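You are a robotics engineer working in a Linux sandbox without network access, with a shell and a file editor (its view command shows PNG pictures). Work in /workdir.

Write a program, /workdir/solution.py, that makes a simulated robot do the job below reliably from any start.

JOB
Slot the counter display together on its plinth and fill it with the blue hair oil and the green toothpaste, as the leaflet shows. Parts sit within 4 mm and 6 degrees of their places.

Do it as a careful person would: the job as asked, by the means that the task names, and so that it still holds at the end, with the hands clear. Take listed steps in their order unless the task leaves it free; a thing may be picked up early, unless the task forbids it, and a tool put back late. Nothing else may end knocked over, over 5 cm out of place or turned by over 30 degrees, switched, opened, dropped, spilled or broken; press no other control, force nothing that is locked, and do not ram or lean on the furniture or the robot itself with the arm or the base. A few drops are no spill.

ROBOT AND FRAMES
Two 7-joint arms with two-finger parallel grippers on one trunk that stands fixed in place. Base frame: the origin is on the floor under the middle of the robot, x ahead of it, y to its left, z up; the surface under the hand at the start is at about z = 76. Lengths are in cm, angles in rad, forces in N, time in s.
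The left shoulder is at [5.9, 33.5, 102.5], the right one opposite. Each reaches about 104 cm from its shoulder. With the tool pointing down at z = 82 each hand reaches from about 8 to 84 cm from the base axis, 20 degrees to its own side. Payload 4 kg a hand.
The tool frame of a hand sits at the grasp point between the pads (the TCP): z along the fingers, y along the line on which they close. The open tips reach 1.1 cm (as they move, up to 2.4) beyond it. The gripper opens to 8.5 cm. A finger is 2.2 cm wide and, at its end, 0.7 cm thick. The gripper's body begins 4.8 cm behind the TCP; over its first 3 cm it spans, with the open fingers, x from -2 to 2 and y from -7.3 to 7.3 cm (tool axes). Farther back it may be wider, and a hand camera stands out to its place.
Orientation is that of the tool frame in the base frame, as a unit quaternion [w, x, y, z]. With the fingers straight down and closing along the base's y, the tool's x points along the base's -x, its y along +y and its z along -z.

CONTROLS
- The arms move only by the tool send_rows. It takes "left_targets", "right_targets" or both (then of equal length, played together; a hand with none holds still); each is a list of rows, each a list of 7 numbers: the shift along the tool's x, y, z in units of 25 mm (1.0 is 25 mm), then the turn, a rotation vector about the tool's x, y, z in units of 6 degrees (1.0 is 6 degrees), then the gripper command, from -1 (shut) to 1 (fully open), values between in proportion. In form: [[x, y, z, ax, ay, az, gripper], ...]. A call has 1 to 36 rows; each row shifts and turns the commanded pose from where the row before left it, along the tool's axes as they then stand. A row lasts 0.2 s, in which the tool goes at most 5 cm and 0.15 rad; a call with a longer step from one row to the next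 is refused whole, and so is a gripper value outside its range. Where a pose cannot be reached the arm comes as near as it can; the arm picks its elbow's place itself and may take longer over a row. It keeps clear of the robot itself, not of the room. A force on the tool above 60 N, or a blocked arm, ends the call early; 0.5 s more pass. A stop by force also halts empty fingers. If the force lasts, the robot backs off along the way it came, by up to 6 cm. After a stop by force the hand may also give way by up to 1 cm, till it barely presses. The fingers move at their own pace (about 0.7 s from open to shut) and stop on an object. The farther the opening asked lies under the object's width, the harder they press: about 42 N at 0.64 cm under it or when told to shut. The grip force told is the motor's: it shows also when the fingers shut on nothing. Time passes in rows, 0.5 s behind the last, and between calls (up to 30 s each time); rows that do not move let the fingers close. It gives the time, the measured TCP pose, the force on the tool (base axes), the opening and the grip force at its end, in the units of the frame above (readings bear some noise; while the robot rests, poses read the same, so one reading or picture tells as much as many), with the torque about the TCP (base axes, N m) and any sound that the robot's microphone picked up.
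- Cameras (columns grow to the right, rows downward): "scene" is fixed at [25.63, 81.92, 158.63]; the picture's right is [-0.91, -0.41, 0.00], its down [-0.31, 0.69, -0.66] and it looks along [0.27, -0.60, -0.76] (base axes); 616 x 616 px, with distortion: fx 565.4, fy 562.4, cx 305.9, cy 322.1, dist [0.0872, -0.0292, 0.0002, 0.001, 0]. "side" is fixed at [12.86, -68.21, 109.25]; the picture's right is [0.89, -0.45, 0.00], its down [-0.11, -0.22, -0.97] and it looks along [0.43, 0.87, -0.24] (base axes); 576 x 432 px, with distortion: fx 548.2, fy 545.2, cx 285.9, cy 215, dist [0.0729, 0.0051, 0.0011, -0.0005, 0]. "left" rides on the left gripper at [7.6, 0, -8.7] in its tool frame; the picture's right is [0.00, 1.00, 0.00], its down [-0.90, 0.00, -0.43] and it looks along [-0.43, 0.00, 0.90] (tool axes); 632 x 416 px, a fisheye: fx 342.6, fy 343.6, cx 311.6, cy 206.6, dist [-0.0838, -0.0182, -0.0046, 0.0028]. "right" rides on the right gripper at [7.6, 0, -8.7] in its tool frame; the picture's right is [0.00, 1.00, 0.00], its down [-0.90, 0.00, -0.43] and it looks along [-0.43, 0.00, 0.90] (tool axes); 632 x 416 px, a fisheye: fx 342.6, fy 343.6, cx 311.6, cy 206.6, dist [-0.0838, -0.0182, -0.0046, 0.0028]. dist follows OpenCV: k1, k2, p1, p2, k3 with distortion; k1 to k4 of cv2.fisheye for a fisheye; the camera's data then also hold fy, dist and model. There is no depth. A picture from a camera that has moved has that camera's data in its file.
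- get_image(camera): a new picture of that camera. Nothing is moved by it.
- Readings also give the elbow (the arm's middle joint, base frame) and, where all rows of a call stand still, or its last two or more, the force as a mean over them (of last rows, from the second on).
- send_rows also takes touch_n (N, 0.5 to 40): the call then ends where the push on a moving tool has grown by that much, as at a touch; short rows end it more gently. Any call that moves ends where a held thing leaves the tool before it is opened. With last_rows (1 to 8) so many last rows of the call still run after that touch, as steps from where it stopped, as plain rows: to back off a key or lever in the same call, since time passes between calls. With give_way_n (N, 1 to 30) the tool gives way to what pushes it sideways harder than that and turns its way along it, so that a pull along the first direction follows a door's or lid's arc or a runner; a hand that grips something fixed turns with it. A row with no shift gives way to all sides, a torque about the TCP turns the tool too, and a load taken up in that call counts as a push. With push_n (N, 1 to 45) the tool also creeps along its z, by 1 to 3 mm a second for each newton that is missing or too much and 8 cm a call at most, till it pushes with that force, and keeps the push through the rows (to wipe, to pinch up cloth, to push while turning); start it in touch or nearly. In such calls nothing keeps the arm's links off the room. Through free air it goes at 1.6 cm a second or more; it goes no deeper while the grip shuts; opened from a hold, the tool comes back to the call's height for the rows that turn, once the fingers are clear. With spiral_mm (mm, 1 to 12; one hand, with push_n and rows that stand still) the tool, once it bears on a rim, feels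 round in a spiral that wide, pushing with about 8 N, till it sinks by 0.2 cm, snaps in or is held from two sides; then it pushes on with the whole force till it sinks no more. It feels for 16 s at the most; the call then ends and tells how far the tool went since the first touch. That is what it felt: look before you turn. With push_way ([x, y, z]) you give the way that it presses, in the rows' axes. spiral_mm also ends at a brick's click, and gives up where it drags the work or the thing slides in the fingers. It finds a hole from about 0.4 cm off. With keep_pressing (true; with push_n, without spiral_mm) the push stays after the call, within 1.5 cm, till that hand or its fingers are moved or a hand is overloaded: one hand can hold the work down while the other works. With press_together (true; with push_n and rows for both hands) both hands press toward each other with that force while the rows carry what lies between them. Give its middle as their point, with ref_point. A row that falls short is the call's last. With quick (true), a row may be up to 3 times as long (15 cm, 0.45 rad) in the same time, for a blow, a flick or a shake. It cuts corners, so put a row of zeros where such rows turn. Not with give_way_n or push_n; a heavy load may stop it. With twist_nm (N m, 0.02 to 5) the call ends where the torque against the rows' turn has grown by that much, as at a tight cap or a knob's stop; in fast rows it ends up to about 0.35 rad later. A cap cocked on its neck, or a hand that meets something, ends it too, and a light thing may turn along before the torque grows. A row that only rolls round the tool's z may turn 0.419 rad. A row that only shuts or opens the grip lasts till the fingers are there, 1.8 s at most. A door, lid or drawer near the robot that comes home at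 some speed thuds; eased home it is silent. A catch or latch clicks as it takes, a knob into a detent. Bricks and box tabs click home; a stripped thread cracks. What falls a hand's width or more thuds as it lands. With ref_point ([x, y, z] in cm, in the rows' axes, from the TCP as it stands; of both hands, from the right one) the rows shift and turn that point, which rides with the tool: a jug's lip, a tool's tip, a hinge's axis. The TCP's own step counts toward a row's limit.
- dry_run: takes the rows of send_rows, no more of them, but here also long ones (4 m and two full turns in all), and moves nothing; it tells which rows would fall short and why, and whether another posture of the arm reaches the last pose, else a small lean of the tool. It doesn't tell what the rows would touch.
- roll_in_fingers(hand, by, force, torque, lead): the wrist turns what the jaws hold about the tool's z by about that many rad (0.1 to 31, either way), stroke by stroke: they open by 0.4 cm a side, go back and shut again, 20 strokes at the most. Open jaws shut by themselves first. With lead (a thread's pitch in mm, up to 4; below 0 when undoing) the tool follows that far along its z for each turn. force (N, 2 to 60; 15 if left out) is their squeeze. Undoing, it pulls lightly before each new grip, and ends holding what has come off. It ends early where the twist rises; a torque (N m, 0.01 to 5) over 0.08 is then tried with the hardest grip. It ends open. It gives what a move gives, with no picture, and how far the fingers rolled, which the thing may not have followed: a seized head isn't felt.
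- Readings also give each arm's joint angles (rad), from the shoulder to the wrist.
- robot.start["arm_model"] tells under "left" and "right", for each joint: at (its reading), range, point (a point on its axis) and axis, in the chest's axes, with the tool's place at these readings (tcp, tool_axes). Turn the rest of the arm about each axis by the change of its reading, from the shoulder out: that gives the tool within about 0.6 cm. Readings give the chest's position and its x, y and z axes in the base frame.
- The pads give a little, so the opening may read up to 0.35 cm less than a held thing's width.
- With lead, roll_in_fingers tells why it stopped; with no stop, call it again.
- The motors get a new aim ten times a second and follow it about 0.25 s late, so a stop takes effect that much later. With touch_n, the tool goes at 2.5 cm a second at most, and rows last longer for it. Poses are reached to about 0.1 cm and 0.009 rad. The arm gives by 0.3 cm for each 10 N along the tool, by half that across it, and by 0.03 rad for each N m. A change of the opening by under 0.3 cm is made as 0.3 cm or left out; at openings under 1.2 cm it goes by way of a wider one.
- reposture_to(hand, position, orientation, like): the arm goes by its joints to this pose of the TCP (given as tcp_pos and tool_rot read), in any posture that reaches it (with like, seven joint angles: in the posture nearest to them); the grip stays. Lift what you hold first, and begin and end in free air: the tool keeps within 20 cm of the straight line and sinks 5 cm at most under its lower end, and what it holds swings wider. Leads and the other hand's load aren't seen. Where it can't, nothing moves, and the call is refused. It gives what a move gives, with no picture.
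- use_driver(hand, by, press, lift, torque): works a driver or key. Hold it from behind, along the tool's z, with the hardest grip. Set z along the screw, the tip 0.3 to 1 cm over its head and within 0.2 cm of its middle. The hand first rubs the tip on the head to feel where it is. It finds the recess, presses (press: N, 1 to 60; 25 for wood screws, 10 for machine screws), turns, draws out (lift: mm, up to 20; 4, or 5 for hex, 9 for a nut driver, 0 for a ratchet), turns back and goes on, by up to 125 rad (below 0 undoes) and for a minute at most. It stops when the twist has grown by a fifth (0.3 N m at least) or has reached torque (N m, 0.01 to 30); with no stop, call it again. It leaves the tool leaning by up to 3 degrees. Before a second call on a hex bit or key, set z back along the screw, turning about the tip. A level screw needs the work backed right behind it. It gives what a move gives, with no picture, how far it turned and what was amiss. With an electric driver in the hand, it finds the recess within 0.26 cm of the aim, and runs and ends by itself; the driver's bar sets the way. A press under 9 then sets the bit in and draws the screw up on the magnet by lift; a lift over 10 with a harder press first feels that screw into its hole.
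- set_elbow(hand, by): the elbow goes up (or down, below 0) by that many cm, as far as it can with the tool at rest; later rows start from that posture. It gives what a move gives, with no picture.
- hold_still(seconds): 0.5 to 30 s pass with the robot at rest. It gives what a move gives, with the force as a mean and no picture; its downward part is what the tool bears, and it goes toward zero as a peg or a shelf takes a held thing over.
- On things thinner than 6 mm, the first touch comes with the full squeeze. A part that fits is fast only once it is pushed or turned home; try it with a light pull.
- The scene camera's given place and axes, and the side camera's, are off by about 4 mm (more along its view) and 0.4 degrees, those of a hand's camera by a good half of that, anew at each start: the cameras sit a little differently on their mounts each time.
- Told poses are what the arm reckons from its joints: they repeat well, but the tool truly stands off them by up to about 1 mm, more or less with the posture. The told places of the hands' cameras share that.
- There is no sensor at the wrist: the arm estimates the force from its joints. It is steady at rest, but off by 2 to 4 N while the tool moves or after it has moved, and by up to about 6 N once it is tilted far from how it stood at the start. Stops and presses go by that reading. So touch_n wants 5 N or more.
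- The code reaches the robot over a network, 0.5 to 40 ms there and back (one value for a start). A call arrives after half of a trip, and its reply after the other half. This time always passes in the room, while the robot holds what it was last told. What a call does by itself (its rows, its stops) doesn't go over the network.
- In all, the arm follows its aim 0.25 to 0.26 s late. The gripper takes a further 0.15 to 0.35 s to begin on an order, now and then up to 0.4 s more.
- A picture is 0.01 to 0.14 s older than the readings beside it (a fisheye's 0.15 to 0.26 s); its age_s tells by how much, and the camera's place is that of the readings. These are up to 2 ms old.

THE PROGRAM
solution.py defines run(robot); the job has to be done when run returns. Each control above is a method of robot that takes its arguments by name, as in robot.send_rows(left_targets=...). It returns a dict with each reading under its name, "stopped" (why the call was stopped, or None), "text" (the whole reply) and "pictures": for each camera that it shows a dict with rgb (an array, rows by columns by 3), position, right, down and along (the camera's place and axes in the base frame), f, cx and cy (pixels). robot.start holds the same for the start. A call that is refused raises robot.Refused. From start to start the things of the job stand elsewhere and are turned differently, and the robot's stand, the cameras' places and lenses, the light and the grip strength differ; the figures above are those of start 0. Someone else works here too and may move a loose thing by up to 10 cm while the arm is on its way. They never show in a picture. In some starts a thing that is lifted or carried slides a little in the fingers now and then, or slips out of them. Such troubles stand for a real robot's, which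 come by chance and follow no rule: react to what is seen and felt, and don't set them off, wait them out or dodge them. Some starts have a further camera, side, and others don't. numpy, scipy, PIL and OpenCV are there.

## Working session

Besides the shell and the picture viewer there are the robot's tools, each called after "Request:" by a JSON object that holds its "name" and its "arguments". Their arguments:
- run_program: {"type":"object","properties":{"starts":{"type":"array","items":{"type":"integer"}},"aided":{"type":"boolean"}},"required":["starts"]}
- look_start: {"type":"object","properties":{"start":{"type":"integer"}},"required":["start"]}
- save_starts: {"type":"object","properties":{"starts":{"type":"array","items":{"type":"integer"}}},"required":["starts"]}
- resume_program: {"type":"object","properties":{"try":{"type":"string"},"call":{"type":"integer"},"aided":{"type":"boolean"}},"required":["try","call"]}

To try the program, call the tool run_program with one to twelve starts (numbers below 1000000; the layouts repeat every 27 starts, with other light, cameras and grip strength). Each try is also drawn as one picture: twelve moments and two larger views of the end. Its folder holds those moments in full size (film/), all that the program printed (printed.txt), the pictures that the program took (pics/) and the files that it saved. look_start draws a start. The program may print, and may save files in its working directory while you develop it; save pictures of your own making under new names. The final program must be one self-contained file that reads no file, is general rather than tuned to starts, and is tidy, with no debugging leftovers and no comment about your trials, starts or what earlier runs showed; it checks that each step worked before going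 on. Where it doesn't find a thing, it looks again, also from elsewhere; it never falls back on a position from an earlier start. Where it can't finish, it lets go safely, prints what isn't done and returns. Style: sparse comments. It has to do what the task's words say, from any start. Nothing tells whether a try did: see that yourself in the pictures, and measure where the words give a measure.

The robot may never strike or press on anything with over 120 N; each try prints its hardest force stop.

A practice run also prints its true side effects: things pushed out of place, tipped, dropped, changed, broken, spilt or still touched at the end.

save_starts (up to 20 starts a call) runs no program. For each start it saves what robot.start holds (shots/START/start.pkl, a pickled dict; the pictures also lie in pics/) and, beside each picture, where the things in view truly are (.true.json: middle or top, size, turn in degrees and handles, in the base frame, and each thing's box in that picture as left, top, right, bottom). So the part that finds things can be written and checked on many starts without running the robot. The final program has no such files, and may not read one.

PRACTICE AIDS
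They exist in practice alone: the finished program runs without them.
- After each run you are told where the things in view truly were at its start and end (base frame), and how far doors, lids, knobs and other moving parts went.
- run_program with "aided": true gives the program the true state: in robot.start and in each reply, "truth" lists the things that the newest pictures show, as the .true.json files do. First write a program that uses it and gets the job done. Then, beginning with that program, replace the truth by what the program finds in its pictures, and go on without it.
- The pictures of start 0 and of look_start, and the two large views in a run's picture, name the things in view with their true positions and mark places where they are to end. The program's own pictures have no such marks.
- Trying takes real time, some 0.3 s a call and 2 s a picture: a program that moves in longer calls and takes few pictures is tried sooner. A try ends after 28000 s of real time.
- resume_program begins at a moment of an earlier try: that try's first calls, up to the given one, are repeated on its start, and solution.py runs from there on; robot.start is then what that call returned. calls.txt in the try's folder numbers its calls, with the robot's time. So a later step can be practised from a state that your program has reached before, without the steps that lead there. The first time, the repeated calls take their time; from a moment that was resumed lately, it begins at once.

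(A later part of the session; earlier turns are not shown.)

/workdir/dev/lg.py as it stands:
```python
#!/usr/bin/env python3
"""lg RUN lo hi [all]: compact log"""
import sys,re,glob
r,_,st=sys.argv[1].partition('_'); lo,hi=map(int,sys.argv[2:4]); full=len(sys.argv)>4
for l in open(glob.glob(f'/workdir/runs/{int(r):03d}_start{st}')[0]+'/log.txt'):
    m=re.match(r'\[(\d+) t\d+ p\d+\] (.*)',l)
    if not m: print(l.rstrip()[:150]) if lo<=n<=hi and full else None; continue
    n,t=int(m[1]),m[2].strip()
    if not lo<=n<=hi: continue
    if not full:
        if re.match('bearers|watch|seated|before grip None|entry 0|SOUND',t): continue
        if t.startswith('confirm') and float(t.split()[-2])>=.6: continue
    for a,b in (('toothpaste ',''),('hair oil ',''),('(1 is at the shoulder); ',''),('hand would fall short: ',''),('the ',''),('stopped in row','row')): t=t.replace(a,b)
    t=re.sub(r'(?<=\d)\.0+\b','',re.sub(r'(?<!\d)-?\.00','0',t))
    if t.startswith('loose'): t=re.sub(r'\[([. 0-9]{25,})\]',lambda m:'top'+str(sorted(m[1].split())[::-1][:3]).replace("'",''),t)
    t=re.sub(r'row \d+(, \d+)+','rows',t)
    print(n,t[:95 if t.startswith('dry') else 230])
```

Request:
{"name": "run_program", "arguments": {"starts": [135,138,141,144,147,150], "aided": true}}

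```text
start 135: the program ran to its end; ended at 1637 s after 1061 calls; force stops 0; side effects: none; picture: runs/032_start135/film.png
truly, at the start (base frame, cm): display plinth middle [48.3, 18.1, 77.1], turned 161.0 degrees; blue side panel middle [54.1, 48.0, 84.8], turned -102.0 degrees; blue side panel middle [52.4, 40.2, 84.8], turned -102.0 degrees; red shelf middle [41.9, -12.6, 77.8], turned -82.0 degrees; yellow shelf middle [49.4, -11.5, 77.8], turned -82.0 degrees; header card middle [36.5, 47.8, 80.2], turned -96.0 degrees; blue hair oil bottle middle [62.2, -2.2, 81.8], turned -101.0 degrees; green toothpaste carton middle [68.1, -3.4, 82.1], turned -101.0 degrees; blue hair oil bottle middle [61.3, -6.9, 81.8], turned -101.0 degrees; green toothpaste carton middle [67.2, -8.1, 82.1], turned -101.0 degrees; blue hair oil bottle middle [60.4, -11.6, 81.8], turned -101.0 degrees; green toothpaste carton middle [66.3, -12.8, 82.1], turned -101.0 degrees; blue hair oil bottle middle [59.4, -16.4, 81.8], turned -101.0 degrees; green toothpaste carton middle [65.3, -17.5, 82.1], turned -101.0 degrees; blue hair oil bottle middle [58.5, -21.1, 81.8], turned -101.0 degrees; green toothpaste carton middle [64.4, -22.2, 82.1], turned -101.0 degrees
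truly, at the end (base frame, cm): display plinth middle [48.3, 18.1, 77.1], turned 161.0 degrees; blue side panel middle [58.6, 14.6, 84.8], turned -19.0 degrees; blue side panel middle [38.1, 21.5, 84.8], turned -19.0 degrees; red shelf middle [47.3, 14.9, 81.4], turned -19.0 degrees; yellow shelf middle [48.8, 19.7, 83.4], turned -19.0 degrees; header card middle [50.0, 22.9, 92.8], turned 161.0 degrees; blue hair oil bottle middle [54.4, 12.5, 83.4], turned -19.0 degrees; green toothpaste carton middle [55.9, 17.3, 83.7], turned -19.0 degrees; blue hair oil bottle middle [50.9, 13.6, 83.4], turned -19.0 degrees; green toothpaste carton middle [52.3, 18.4, 83.7], turned -19.0 degrees; blue hair oil bottle middle [47.3, 14.9, 83.4], turned -18.0 degrees; green toothpaste carton middle [48.8, 19.7, 83.7], turned -20.0 degrees; blue hair oil bottle middle [43.8, 16.1, 83.4], turned -19.0 degrees; green toothpaste carton middle [45.3, 20.9, 83.7], turned -20.0 degrees; blue hair oil bottle middle [40.0, 17.3, 83.4], turned -19.0 degrees; green toothpaste carton middle [41.6, 22.2, 83.7], turned 160.0 degrees
200: the red shelf slipped out of the fingers
341: the toothpaste carton slipped out of the fingers
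550: the toothpaste carton slipped out of the fingers
766: the red shelf has come off its tabs
870: the hair oil bottle slipped out of the fingers
placed 15 worst [.21 180.00]

start 138: the program ran to its end; ended at 1875 s after 1261 calls; force stops 0; side effects: none; picture: runs/032_start138/film.png
truly, at the start (base frame, cm): display plinth middle [48.0, 20.2, 77.1], turned -83.0 degrees; blue side panel middle [48.9, 49.7, 84.8], turned -106.0 degrees; blue side panel middle [46.7, 42.0, 84.8], turned -106.0 degrees; red shelf middle [39.2, -12.4, 77.8], turned -90.0 degrees; yellow shelf middle [46.8, -12.5, 77.8], turned -90.0 degrees; header card middle [32.3, 42.5, 80.2], turned -73.0 degrees; blue hair oil bottle middle [56.9, -1.7, 81.8], turned -91.0 degrees; green toothpaste carton middle [62.9, -1.8, 82.1], turned -91.0 degrees; blue hair oil bottle middle [56.8, -6.5, 81.8], turned -91.0 degrees; green toothpaste carton middle [62.8, -6.6, 82.1], turned -91.0 degrees; blue hair oil bottle middle [56.8, -11.3, 81.8], turned -91.0 degrees; green toothpaste carton middle [62.8, -11.4, 82.1], turned -91.0 degrees; blue hair oil bottle middle [56.7, -16.1, 81.8], turned -91.0 degrees; green toothpaste carton middle [62.7, -16.2, 82.1], turned -91.0 degrees; blue hair oil bottle middle [56.7, -20.9, 81.8], turned -91.0 degrees; green toothpaste carton middle [62.7, -21.0, 82.1], turned -91.0 degrees
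truly, at the end (base frame, cm): display plinth middle [48.0, 20.3, 77.1], turned -83.0 degrees; blue side panel middle [46.7, 31.0, 84.8], turned -83.0 degrees; blue side panel middle [49.3, 9.5, 84.8], turned -83.0 degrees; red shelf middle [44.6, 19.8, 81.4], turned -83.0 degrees; yellow shelf middle [49.7, 20.4, 83.4], turned -83.0 degrees; header card middle [53.0, 20.8, 92.8], turned -83.0 degrees; blue hair oil bottle middle [43.8, 27.3, 83.4], turned -83.0 degrees; green toothpaste carton middle [48.7, 27.9, 83.7], turned -83.0 degrees; blue hair oil bottle middle [44.2, 23.6, 83.4], turned -84.0 degrees; green toothpaste carton middle [50.1, 16.6, 83.7], turned 97.0 degrees; blue hair oil bottle middle [44.7, 19.8, 83.4], turned -84.0 degrees; green toothpaste carton middle [49.3, 24.1, 83.7], turned 97.0 degrees; blue hair oil bottle middle [45.1, 16.0, 83.4], turned 96.0 degrees; green toothpaste carton middle [49.8, 20.3, 83.7], turned -84.0 degrees; blue hair oil bottle middle [45.5, 12.2, 83.4], turned -84.0 degrees; green toothpaste carton middle [50.6, 12.9, 83.7], turned -83.0 degrees
80: lost sight of the side panel in the fingers
242: the yellow shelf slipped out of the fingers
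336: the red shelf slipped out of the fingers
429: the toothpaste carton slipped out of the fingers
521: the toothpaste carton slipped out of the fingers
608: the toothpaste carton slipped out of the fingers
796: the toothpaste carton slipped out of the fingers
948: the hair oil bottle slipped out of the fingers
1084: the hair oil bottle slipped out of the fingers
placed 15 worst [.24 1.00]

start 141: the program ran to its end; ended at 1376 s after 921 calls; force stops 0; side effects: none; picture: runs/032_start141/film.png
truly, at the start (base frame, cm): display plinth middle [41.1, 25.1, 77.1], turned -12.0 degrees; blue side panel middle [49.0, 52.8, 84.8], turned -97.0 degrees; blue side panel middle [48.1, 44.9, 84.8], turned -97.0 degrees; red shelf middle [38.1, -1.0, 77.8], turned -92.0 degrees; yellow shelf middle [45.7, -1.3, 77.8], turned -92.0 degrees; header card middle [32.9, 50.3, 80.2], turned -75.0 degrees; blue hair oil bottle middle [54.5, 4.6, 81.8], turned -87.0 degrees; green toothpaste carton middle [60.5, 4.9, 82.1], turned -87.0 degrees; blue hair oil bottle middle [54.8, -0.2, 81.8], turned -87.0 degrees; green toothpaste carton middle [60.8, 0.2, 82.1], turned -87.0 degrees; blue hair oil bottle middle [55.1, -5.0, 81.8], turned -87.0 degrees; green toothpaste carton middle [61.0, -4.6, 82.1], turned -87.0 degrees; blue hair oil bottle middle [55.3, -9.8, 81.8], turned -87.0 degrees; green toothpaste carton middle [61.3, -9.4, 82.1], turned -87.0 degrees; blue hair oil bottle middle [55.6, -14.6, 81.8], turned -87.0 degrees; green toothpaste carton middle [61.6, -14.2, 82.1], turned -87.0 degrees
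truly, at the end (base frame, cm): display plinth middle [41.1, 25.1, 77.1], turned -12.0 degrees; blue side panel middle [51.7, 22.9, 84.8], turned -12.0 degrees; blue side panel middle [30.5, 27.3, 84.8], turned -12.0 degrees; red shelf middle [40.4, 21.7, 81.4], turned -12.0 degrees; yellow shelf middle [41.4, 26.7, 83.4], turned -12.0 degrees; header card middle [42.1, 30.0, 92.8], turned 168.0 degrees; blue hair oil bottle middle [47.8, 20.3, 83.4], turned -12.0 degrees; green toothpaste carton middle [48.8, 25.1, 83.7], turned 168.0 degrees; blue hair oil bottle middle [44.0, 20.9, 83.4], turned -12.0 degrees; green toothpaste carton middle [45.1, 25.9, 83.7], turned -12.0 degrees; blue hair oil bottle middle [40.3, 21.8, 83.4], turned -12.0 degrees; green toothpaste carton middle [41.4, 26.8, 83.7], turned 168.0 degrees; blue hair oil bottle middle [36.7, 22.5, 83.4], turned -11.0 degrees; green toothpaste carton middle [37.7, 27.5, 83.7], turned 168.0 degrees; blue hair oil bottle middle [32.9, 23.2, 83.4], turned -12.0 degrees; green toothpaste carton middle [34.0, 28.2, 83.7], turned 168.0 degrees
146: the yellow shelf slipped out of the fingers
326: the toothpaste carton slipped out of the fingers
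668: the hair oil bottle slipped out of the fingers
placed 15 worst [.17 1.00]

start 144: the program ran to its end; ended at 1362 s after 885 calls; force stops 0; side effects: none; picture: runs/032_start144/film.png
truly, at the start (base frame, cm): display plinth middle [57.2, 20.8, 77.1], turned -80.0 degrees; blue side panel middle [60.4, 51.0, 84.8], turned -74.0 degrees; blue side panel middle [62.5, 43.3, 84.8], turned -74.0 degrees; red shelf middle [51.0, -8.7, 77.8], turned -94.0 degrees; yellow shelf middle [58.6, -9.2, 77.8], turned -94.0 degrees; header card middle [45.6, 49.5, 80.2], turned -80.0 degrees; blue hair oil bottle middle [66.7, -0.6, 81.8], turned -85.0 degrees; green toothpaste carton middle [72.7, -0.1, 82.1], turned -85.0 degrees; blue hair oil bottle middle [67.2, -5.4, 81.8], turned -85.0 degrees; green toothpaste carton middle [73.1, -4.9, 82.1], turned -85.0 degrees; blue hair oil bottle middle [67.6, -10.2, 81.8], turned -85.0 degrees; green toothpaste carton middle [73.6, -9.6, 82.1], turned -85.0 degrees; blue hair oil bottle middle [68.1, -15.0, 81.8], turned -85.0 degrees; green toothpaste carton middle [74.0, -14.4, 82.1], turned -85.0 degrees; blue hair oil bottle middle [68.5, -19.8, 81.8], turned -85.0 degrees; green toothpaste carton middle [74.5, -19.2, 82.1], turned -85.0 degrees
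truly, at the end (base frame, cm): display plinth middle [57.2, 20.8, 77.1], turned -80.0 degrees; blue side panel middle [55.2, 31.4, 84.8], turned -80.0 degrees; blue side panel middle [59.1, 10.1, 84.8], turned -80.0 degrees; red shelf middle [53.8, 20.1, 81.4], turned -79.0 degrees; yellow shelf middle [58.8, 21.0, 83.4], turned -80.0 degrees; header card middle [62.2, 21.6, 92.8], turned -80.0 degrees; blue hair oil bottle middle [52.5, 27.6, 83.4], turned -80.0 degrees; green toothpaste carton middle [57.5, 28.5, 83.7], turned -79.0 degrees; blue hair oil bottle middle [53.1, 23.8, 83.4], turned -83.0 degrees; green toothpaste carton middle [58.2, 24.7, 83.7], turned -80.0 degrees; blue hair oil bottle middle [53.8, 20.1, 83.4], turned -79.0 degrees; green toothpaste carton middle [58.8, 21.0, 83.7], turned -81.0 degrees; blue hair oil bottle middle [54.6, 16.4, 83.4], turned -80.0 degrees; green toothpaste carton middle [59.5, 17.3, 83.7], turned -80.0 degrees; blue hair oil bottle middle [55.3, 12.7, 83.4], turned -80.0 degrees; green toothpaste carton middle [60.1, 13.5, 83.7], turned -80.0 degrees
152: the yellow shelf slipped out of the fingers
343: the toothpaste carton slipped out of the fingers
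433: the toothpaste carton slipped out of the fingers
placed 15 worst [.18 3.00]

start 147: the program ran to its end; ended at 1526 s after 1042 calls; force stops 0; side effects: none; picture: runs/032_start147/film.png
truly, at the start (base frame, cm): display plinth middle [54.9, 23.9, 77.1], turned -86.0 degrees; blue side panel middle [52.9, 50.7, 84.8], turned -87.0 degrees; blue side panel middle [53.3, 42.7, 84.8], turned -87.0 degrees; red shelf middle [41.0, -6.7, 77.8], turned -90.0 degrees; yellow shelf middle [48.6, -6.6, 77.8], turned -90.0 degrees; header card middle [36.7, 54.4, 80.2], turned -87.0 degrees; blue hair oil bottle middle [56.8, 2.5, 81.8], turned -92.0 degrees; green toothpaste carton middle [62.8, 2.4, 82.1], turned -92.0 degrees; blue hair oil bottle middle [56.7, -2.3, 81.8], turned -92.0 degrees; green toothpaste carton middle [62.7, -2.4, 82.1], turned -92.0 degrees; blue hair oil bottle middle [56.6, -7.1, 81.8], turned -92.0 degrees; green toothpaste carton middle [62.6, -7.2, 82.1], turned -92.0 degrees; blue hair oil bottle middle [56.5, -11.9, 81.8], turned -92.0 degrees; green toothpaste carton middle [62.5, -12.0, 82.1], turned -92.0 degrees; blue hair oil bottle middle [56.3, -16.7, 81.8], turned -92.0 degrees; green toothpaste carton middle [62.3, -16.8, 82.1], turned -92.0 degrees
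truly, at the end (base frame, cm): display plinth middle [54.9, 23.8, 77.1], turned -86.0 degrees; blue side panel middle [54.2, 34.6, 84.8], turned -86.0 degrees; blue side panel middle [55.5, 13.0, 84.8], turned -86.0 degrees; red shelf middle [51.5, 23.6, 81.4], turned -86.0 degrees; yellow shelf middle [56.6, 23.9, 83.4], turned -86.0 degrees; header card middle [60.0, 24.1, 92.8], turned -86.0 degrees; blue hair oil bottle middle [51.1, 31.3, 83.4], turned -86.0 degrees; green toothpaste carton middle [56.0, 31.5, 83.7], turned -86.0 degrees; blue hair oil bottle middle [51.4, 27.5, 83.4], turned -86.0 degrees; green toothpaste carton middle [56.4, 27.8, 83.7], turned 94.0 degrees; blue hair oil bottle middle [51.6, 23.6, 83.4], turned -87.0 degrees; green toothpaste carton middle [56.6, 24.0, 83.7], turned -86.0 degrees; blue hair oil bottle middle [51.8, 19.9, 83.4], turned -86.0 degrees; green toothpaste carton middle [56.8, 20.1, 83.7], turned -86.0 degrees; blue hair oil bottle middle [52.0, 16.0, 83.4], turned -86.0 degrees; green toothpaste carton middle [57.2, 16.5, 83.7], turned -86.0 degrees
115: the side panel slipped out of the fingers
221: the yellow shelf slipped out of the fingers
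398: the toothpaste carton slipped out of the fingers
572: the toothpaste carton slipped out of the fingers
650: the toothpaste carton slipped out of the fingers
827: the hair oil bottle slipped out of the fingers
placed 15 worst [.22 1.00]

start 150: the program ran to its end; ended at 1694 s after 1119 calls; force stops 0; side effects: none; picture: runs/032_start150/film.png
truly, at the start (base frame, cm): display plinth middle [58.3, 20.4, 77.1], turned -79.0 degrees; blue side panel middle [57.4, 53.9, 84.8], turned -67.0 degrees; blue side panel middle [60.6, 46.5, 84.8], turned -67.0 degrees; red shelf middle [47.4, -9.6, 77.8], turned -83.0 degrees; yellow shelf middle [54.9, -8.6, 77.8], turned -83.0 degrees; header card middle [41.8, 45.4, 80.2], turned -95.0 degrees; blue hair oil bottle middle [63.8, 1.2, 81.8], turned -88.0 degrees; green toothpaste carton middle [69.8, 1.5, 82.1], turned -88.0 degrees; blue hair oil bottle middle [64.0, -3.6, 81.8], turned -88.0 degrees; green toothpaste carton middle [70.0, -3.3, 82.1], turned -88.0 degrees; blue hair oil bottle middle [64.2, -8.4, 81.8], turned -88.0 degrees; green toothpaste carton middle [70.2, -8.1, 82.1], turned -88.0 degrees; blue hair oil bottle middle [64.4, -13.2, 81.8], turned -88.0 degrees; green toothpaste carton middle [70.4, -12.9, 82.1], turned -88.0 degrees; blue hair oil bottle middle [64.6, -18.0, 81.8], turned -88.0 degrees; green toothpaste carton middle [70.6, -17.7, 82.1], turned -88.0 degrees
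truly, at the end (base frame, cm): display plinth middle [58.4, 20.4, 77.1], turned -79.0 degrees; blue side panel middle [56.3, 31.0, 84.8], turned -79.0 degrees; blue side panel middle [60.4, 9.8, 84.8], turned -79.0 degrees; red shelf middle [55.1, 19.7, 81.4], turned -79.0 degrees; yellow shelf middle [60.0, 20.7, 83.4], turned -79.0 degrees; header card middle [63.4, 21.4, 92.8], turned -79.0 degrees; blue hair oil bottle middle [53.7, 27.2, 83.4], turned -79.0 degrees; green toothpaste carton middle [58.5, 28.2, 83.7], turned -79.0 degrees; blue hair oil bottle middle [54.4, 23.4, 83.4], turned -79.0 degrees; green toothpaste carton middle [59.3, 24.5, 83.7], turned -79.0 degrees; blue hair oil bottle middle [55.1, 19.7, 83.4], turned -80.0 degrees; green toothpaste carton middle [60.1, 20.8, 83.7], turned -79.0 degrees; blue hair oil bottle middle [55.8, 16.0, 83.4], turned -78.0 degrees; green toothpaste carton middle [60.7, 17.0, 83.7], turned 101.0 degrees; blue hair oil bottle middle [56.6, 12.3, 83.4], turned -79.0 degrees; green toothpaste carton middle [61.5, 13.4, 83.7], turned -79.0 degrees
164: the yellow shelf slipped out of the fingers
282: the toothpaste carton slipped out of the fingers
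374: the toothpaste carton slipped out of the fingers
450: the toothpaste carton slipped out of the fingers
549: the toothpaste carton slipped out of the fingers
701: the toothpaste carton slipped out of the fingers
851: the hair oil bottle slipped out of the fingers
placed 15 worst [.14 1.00]
```

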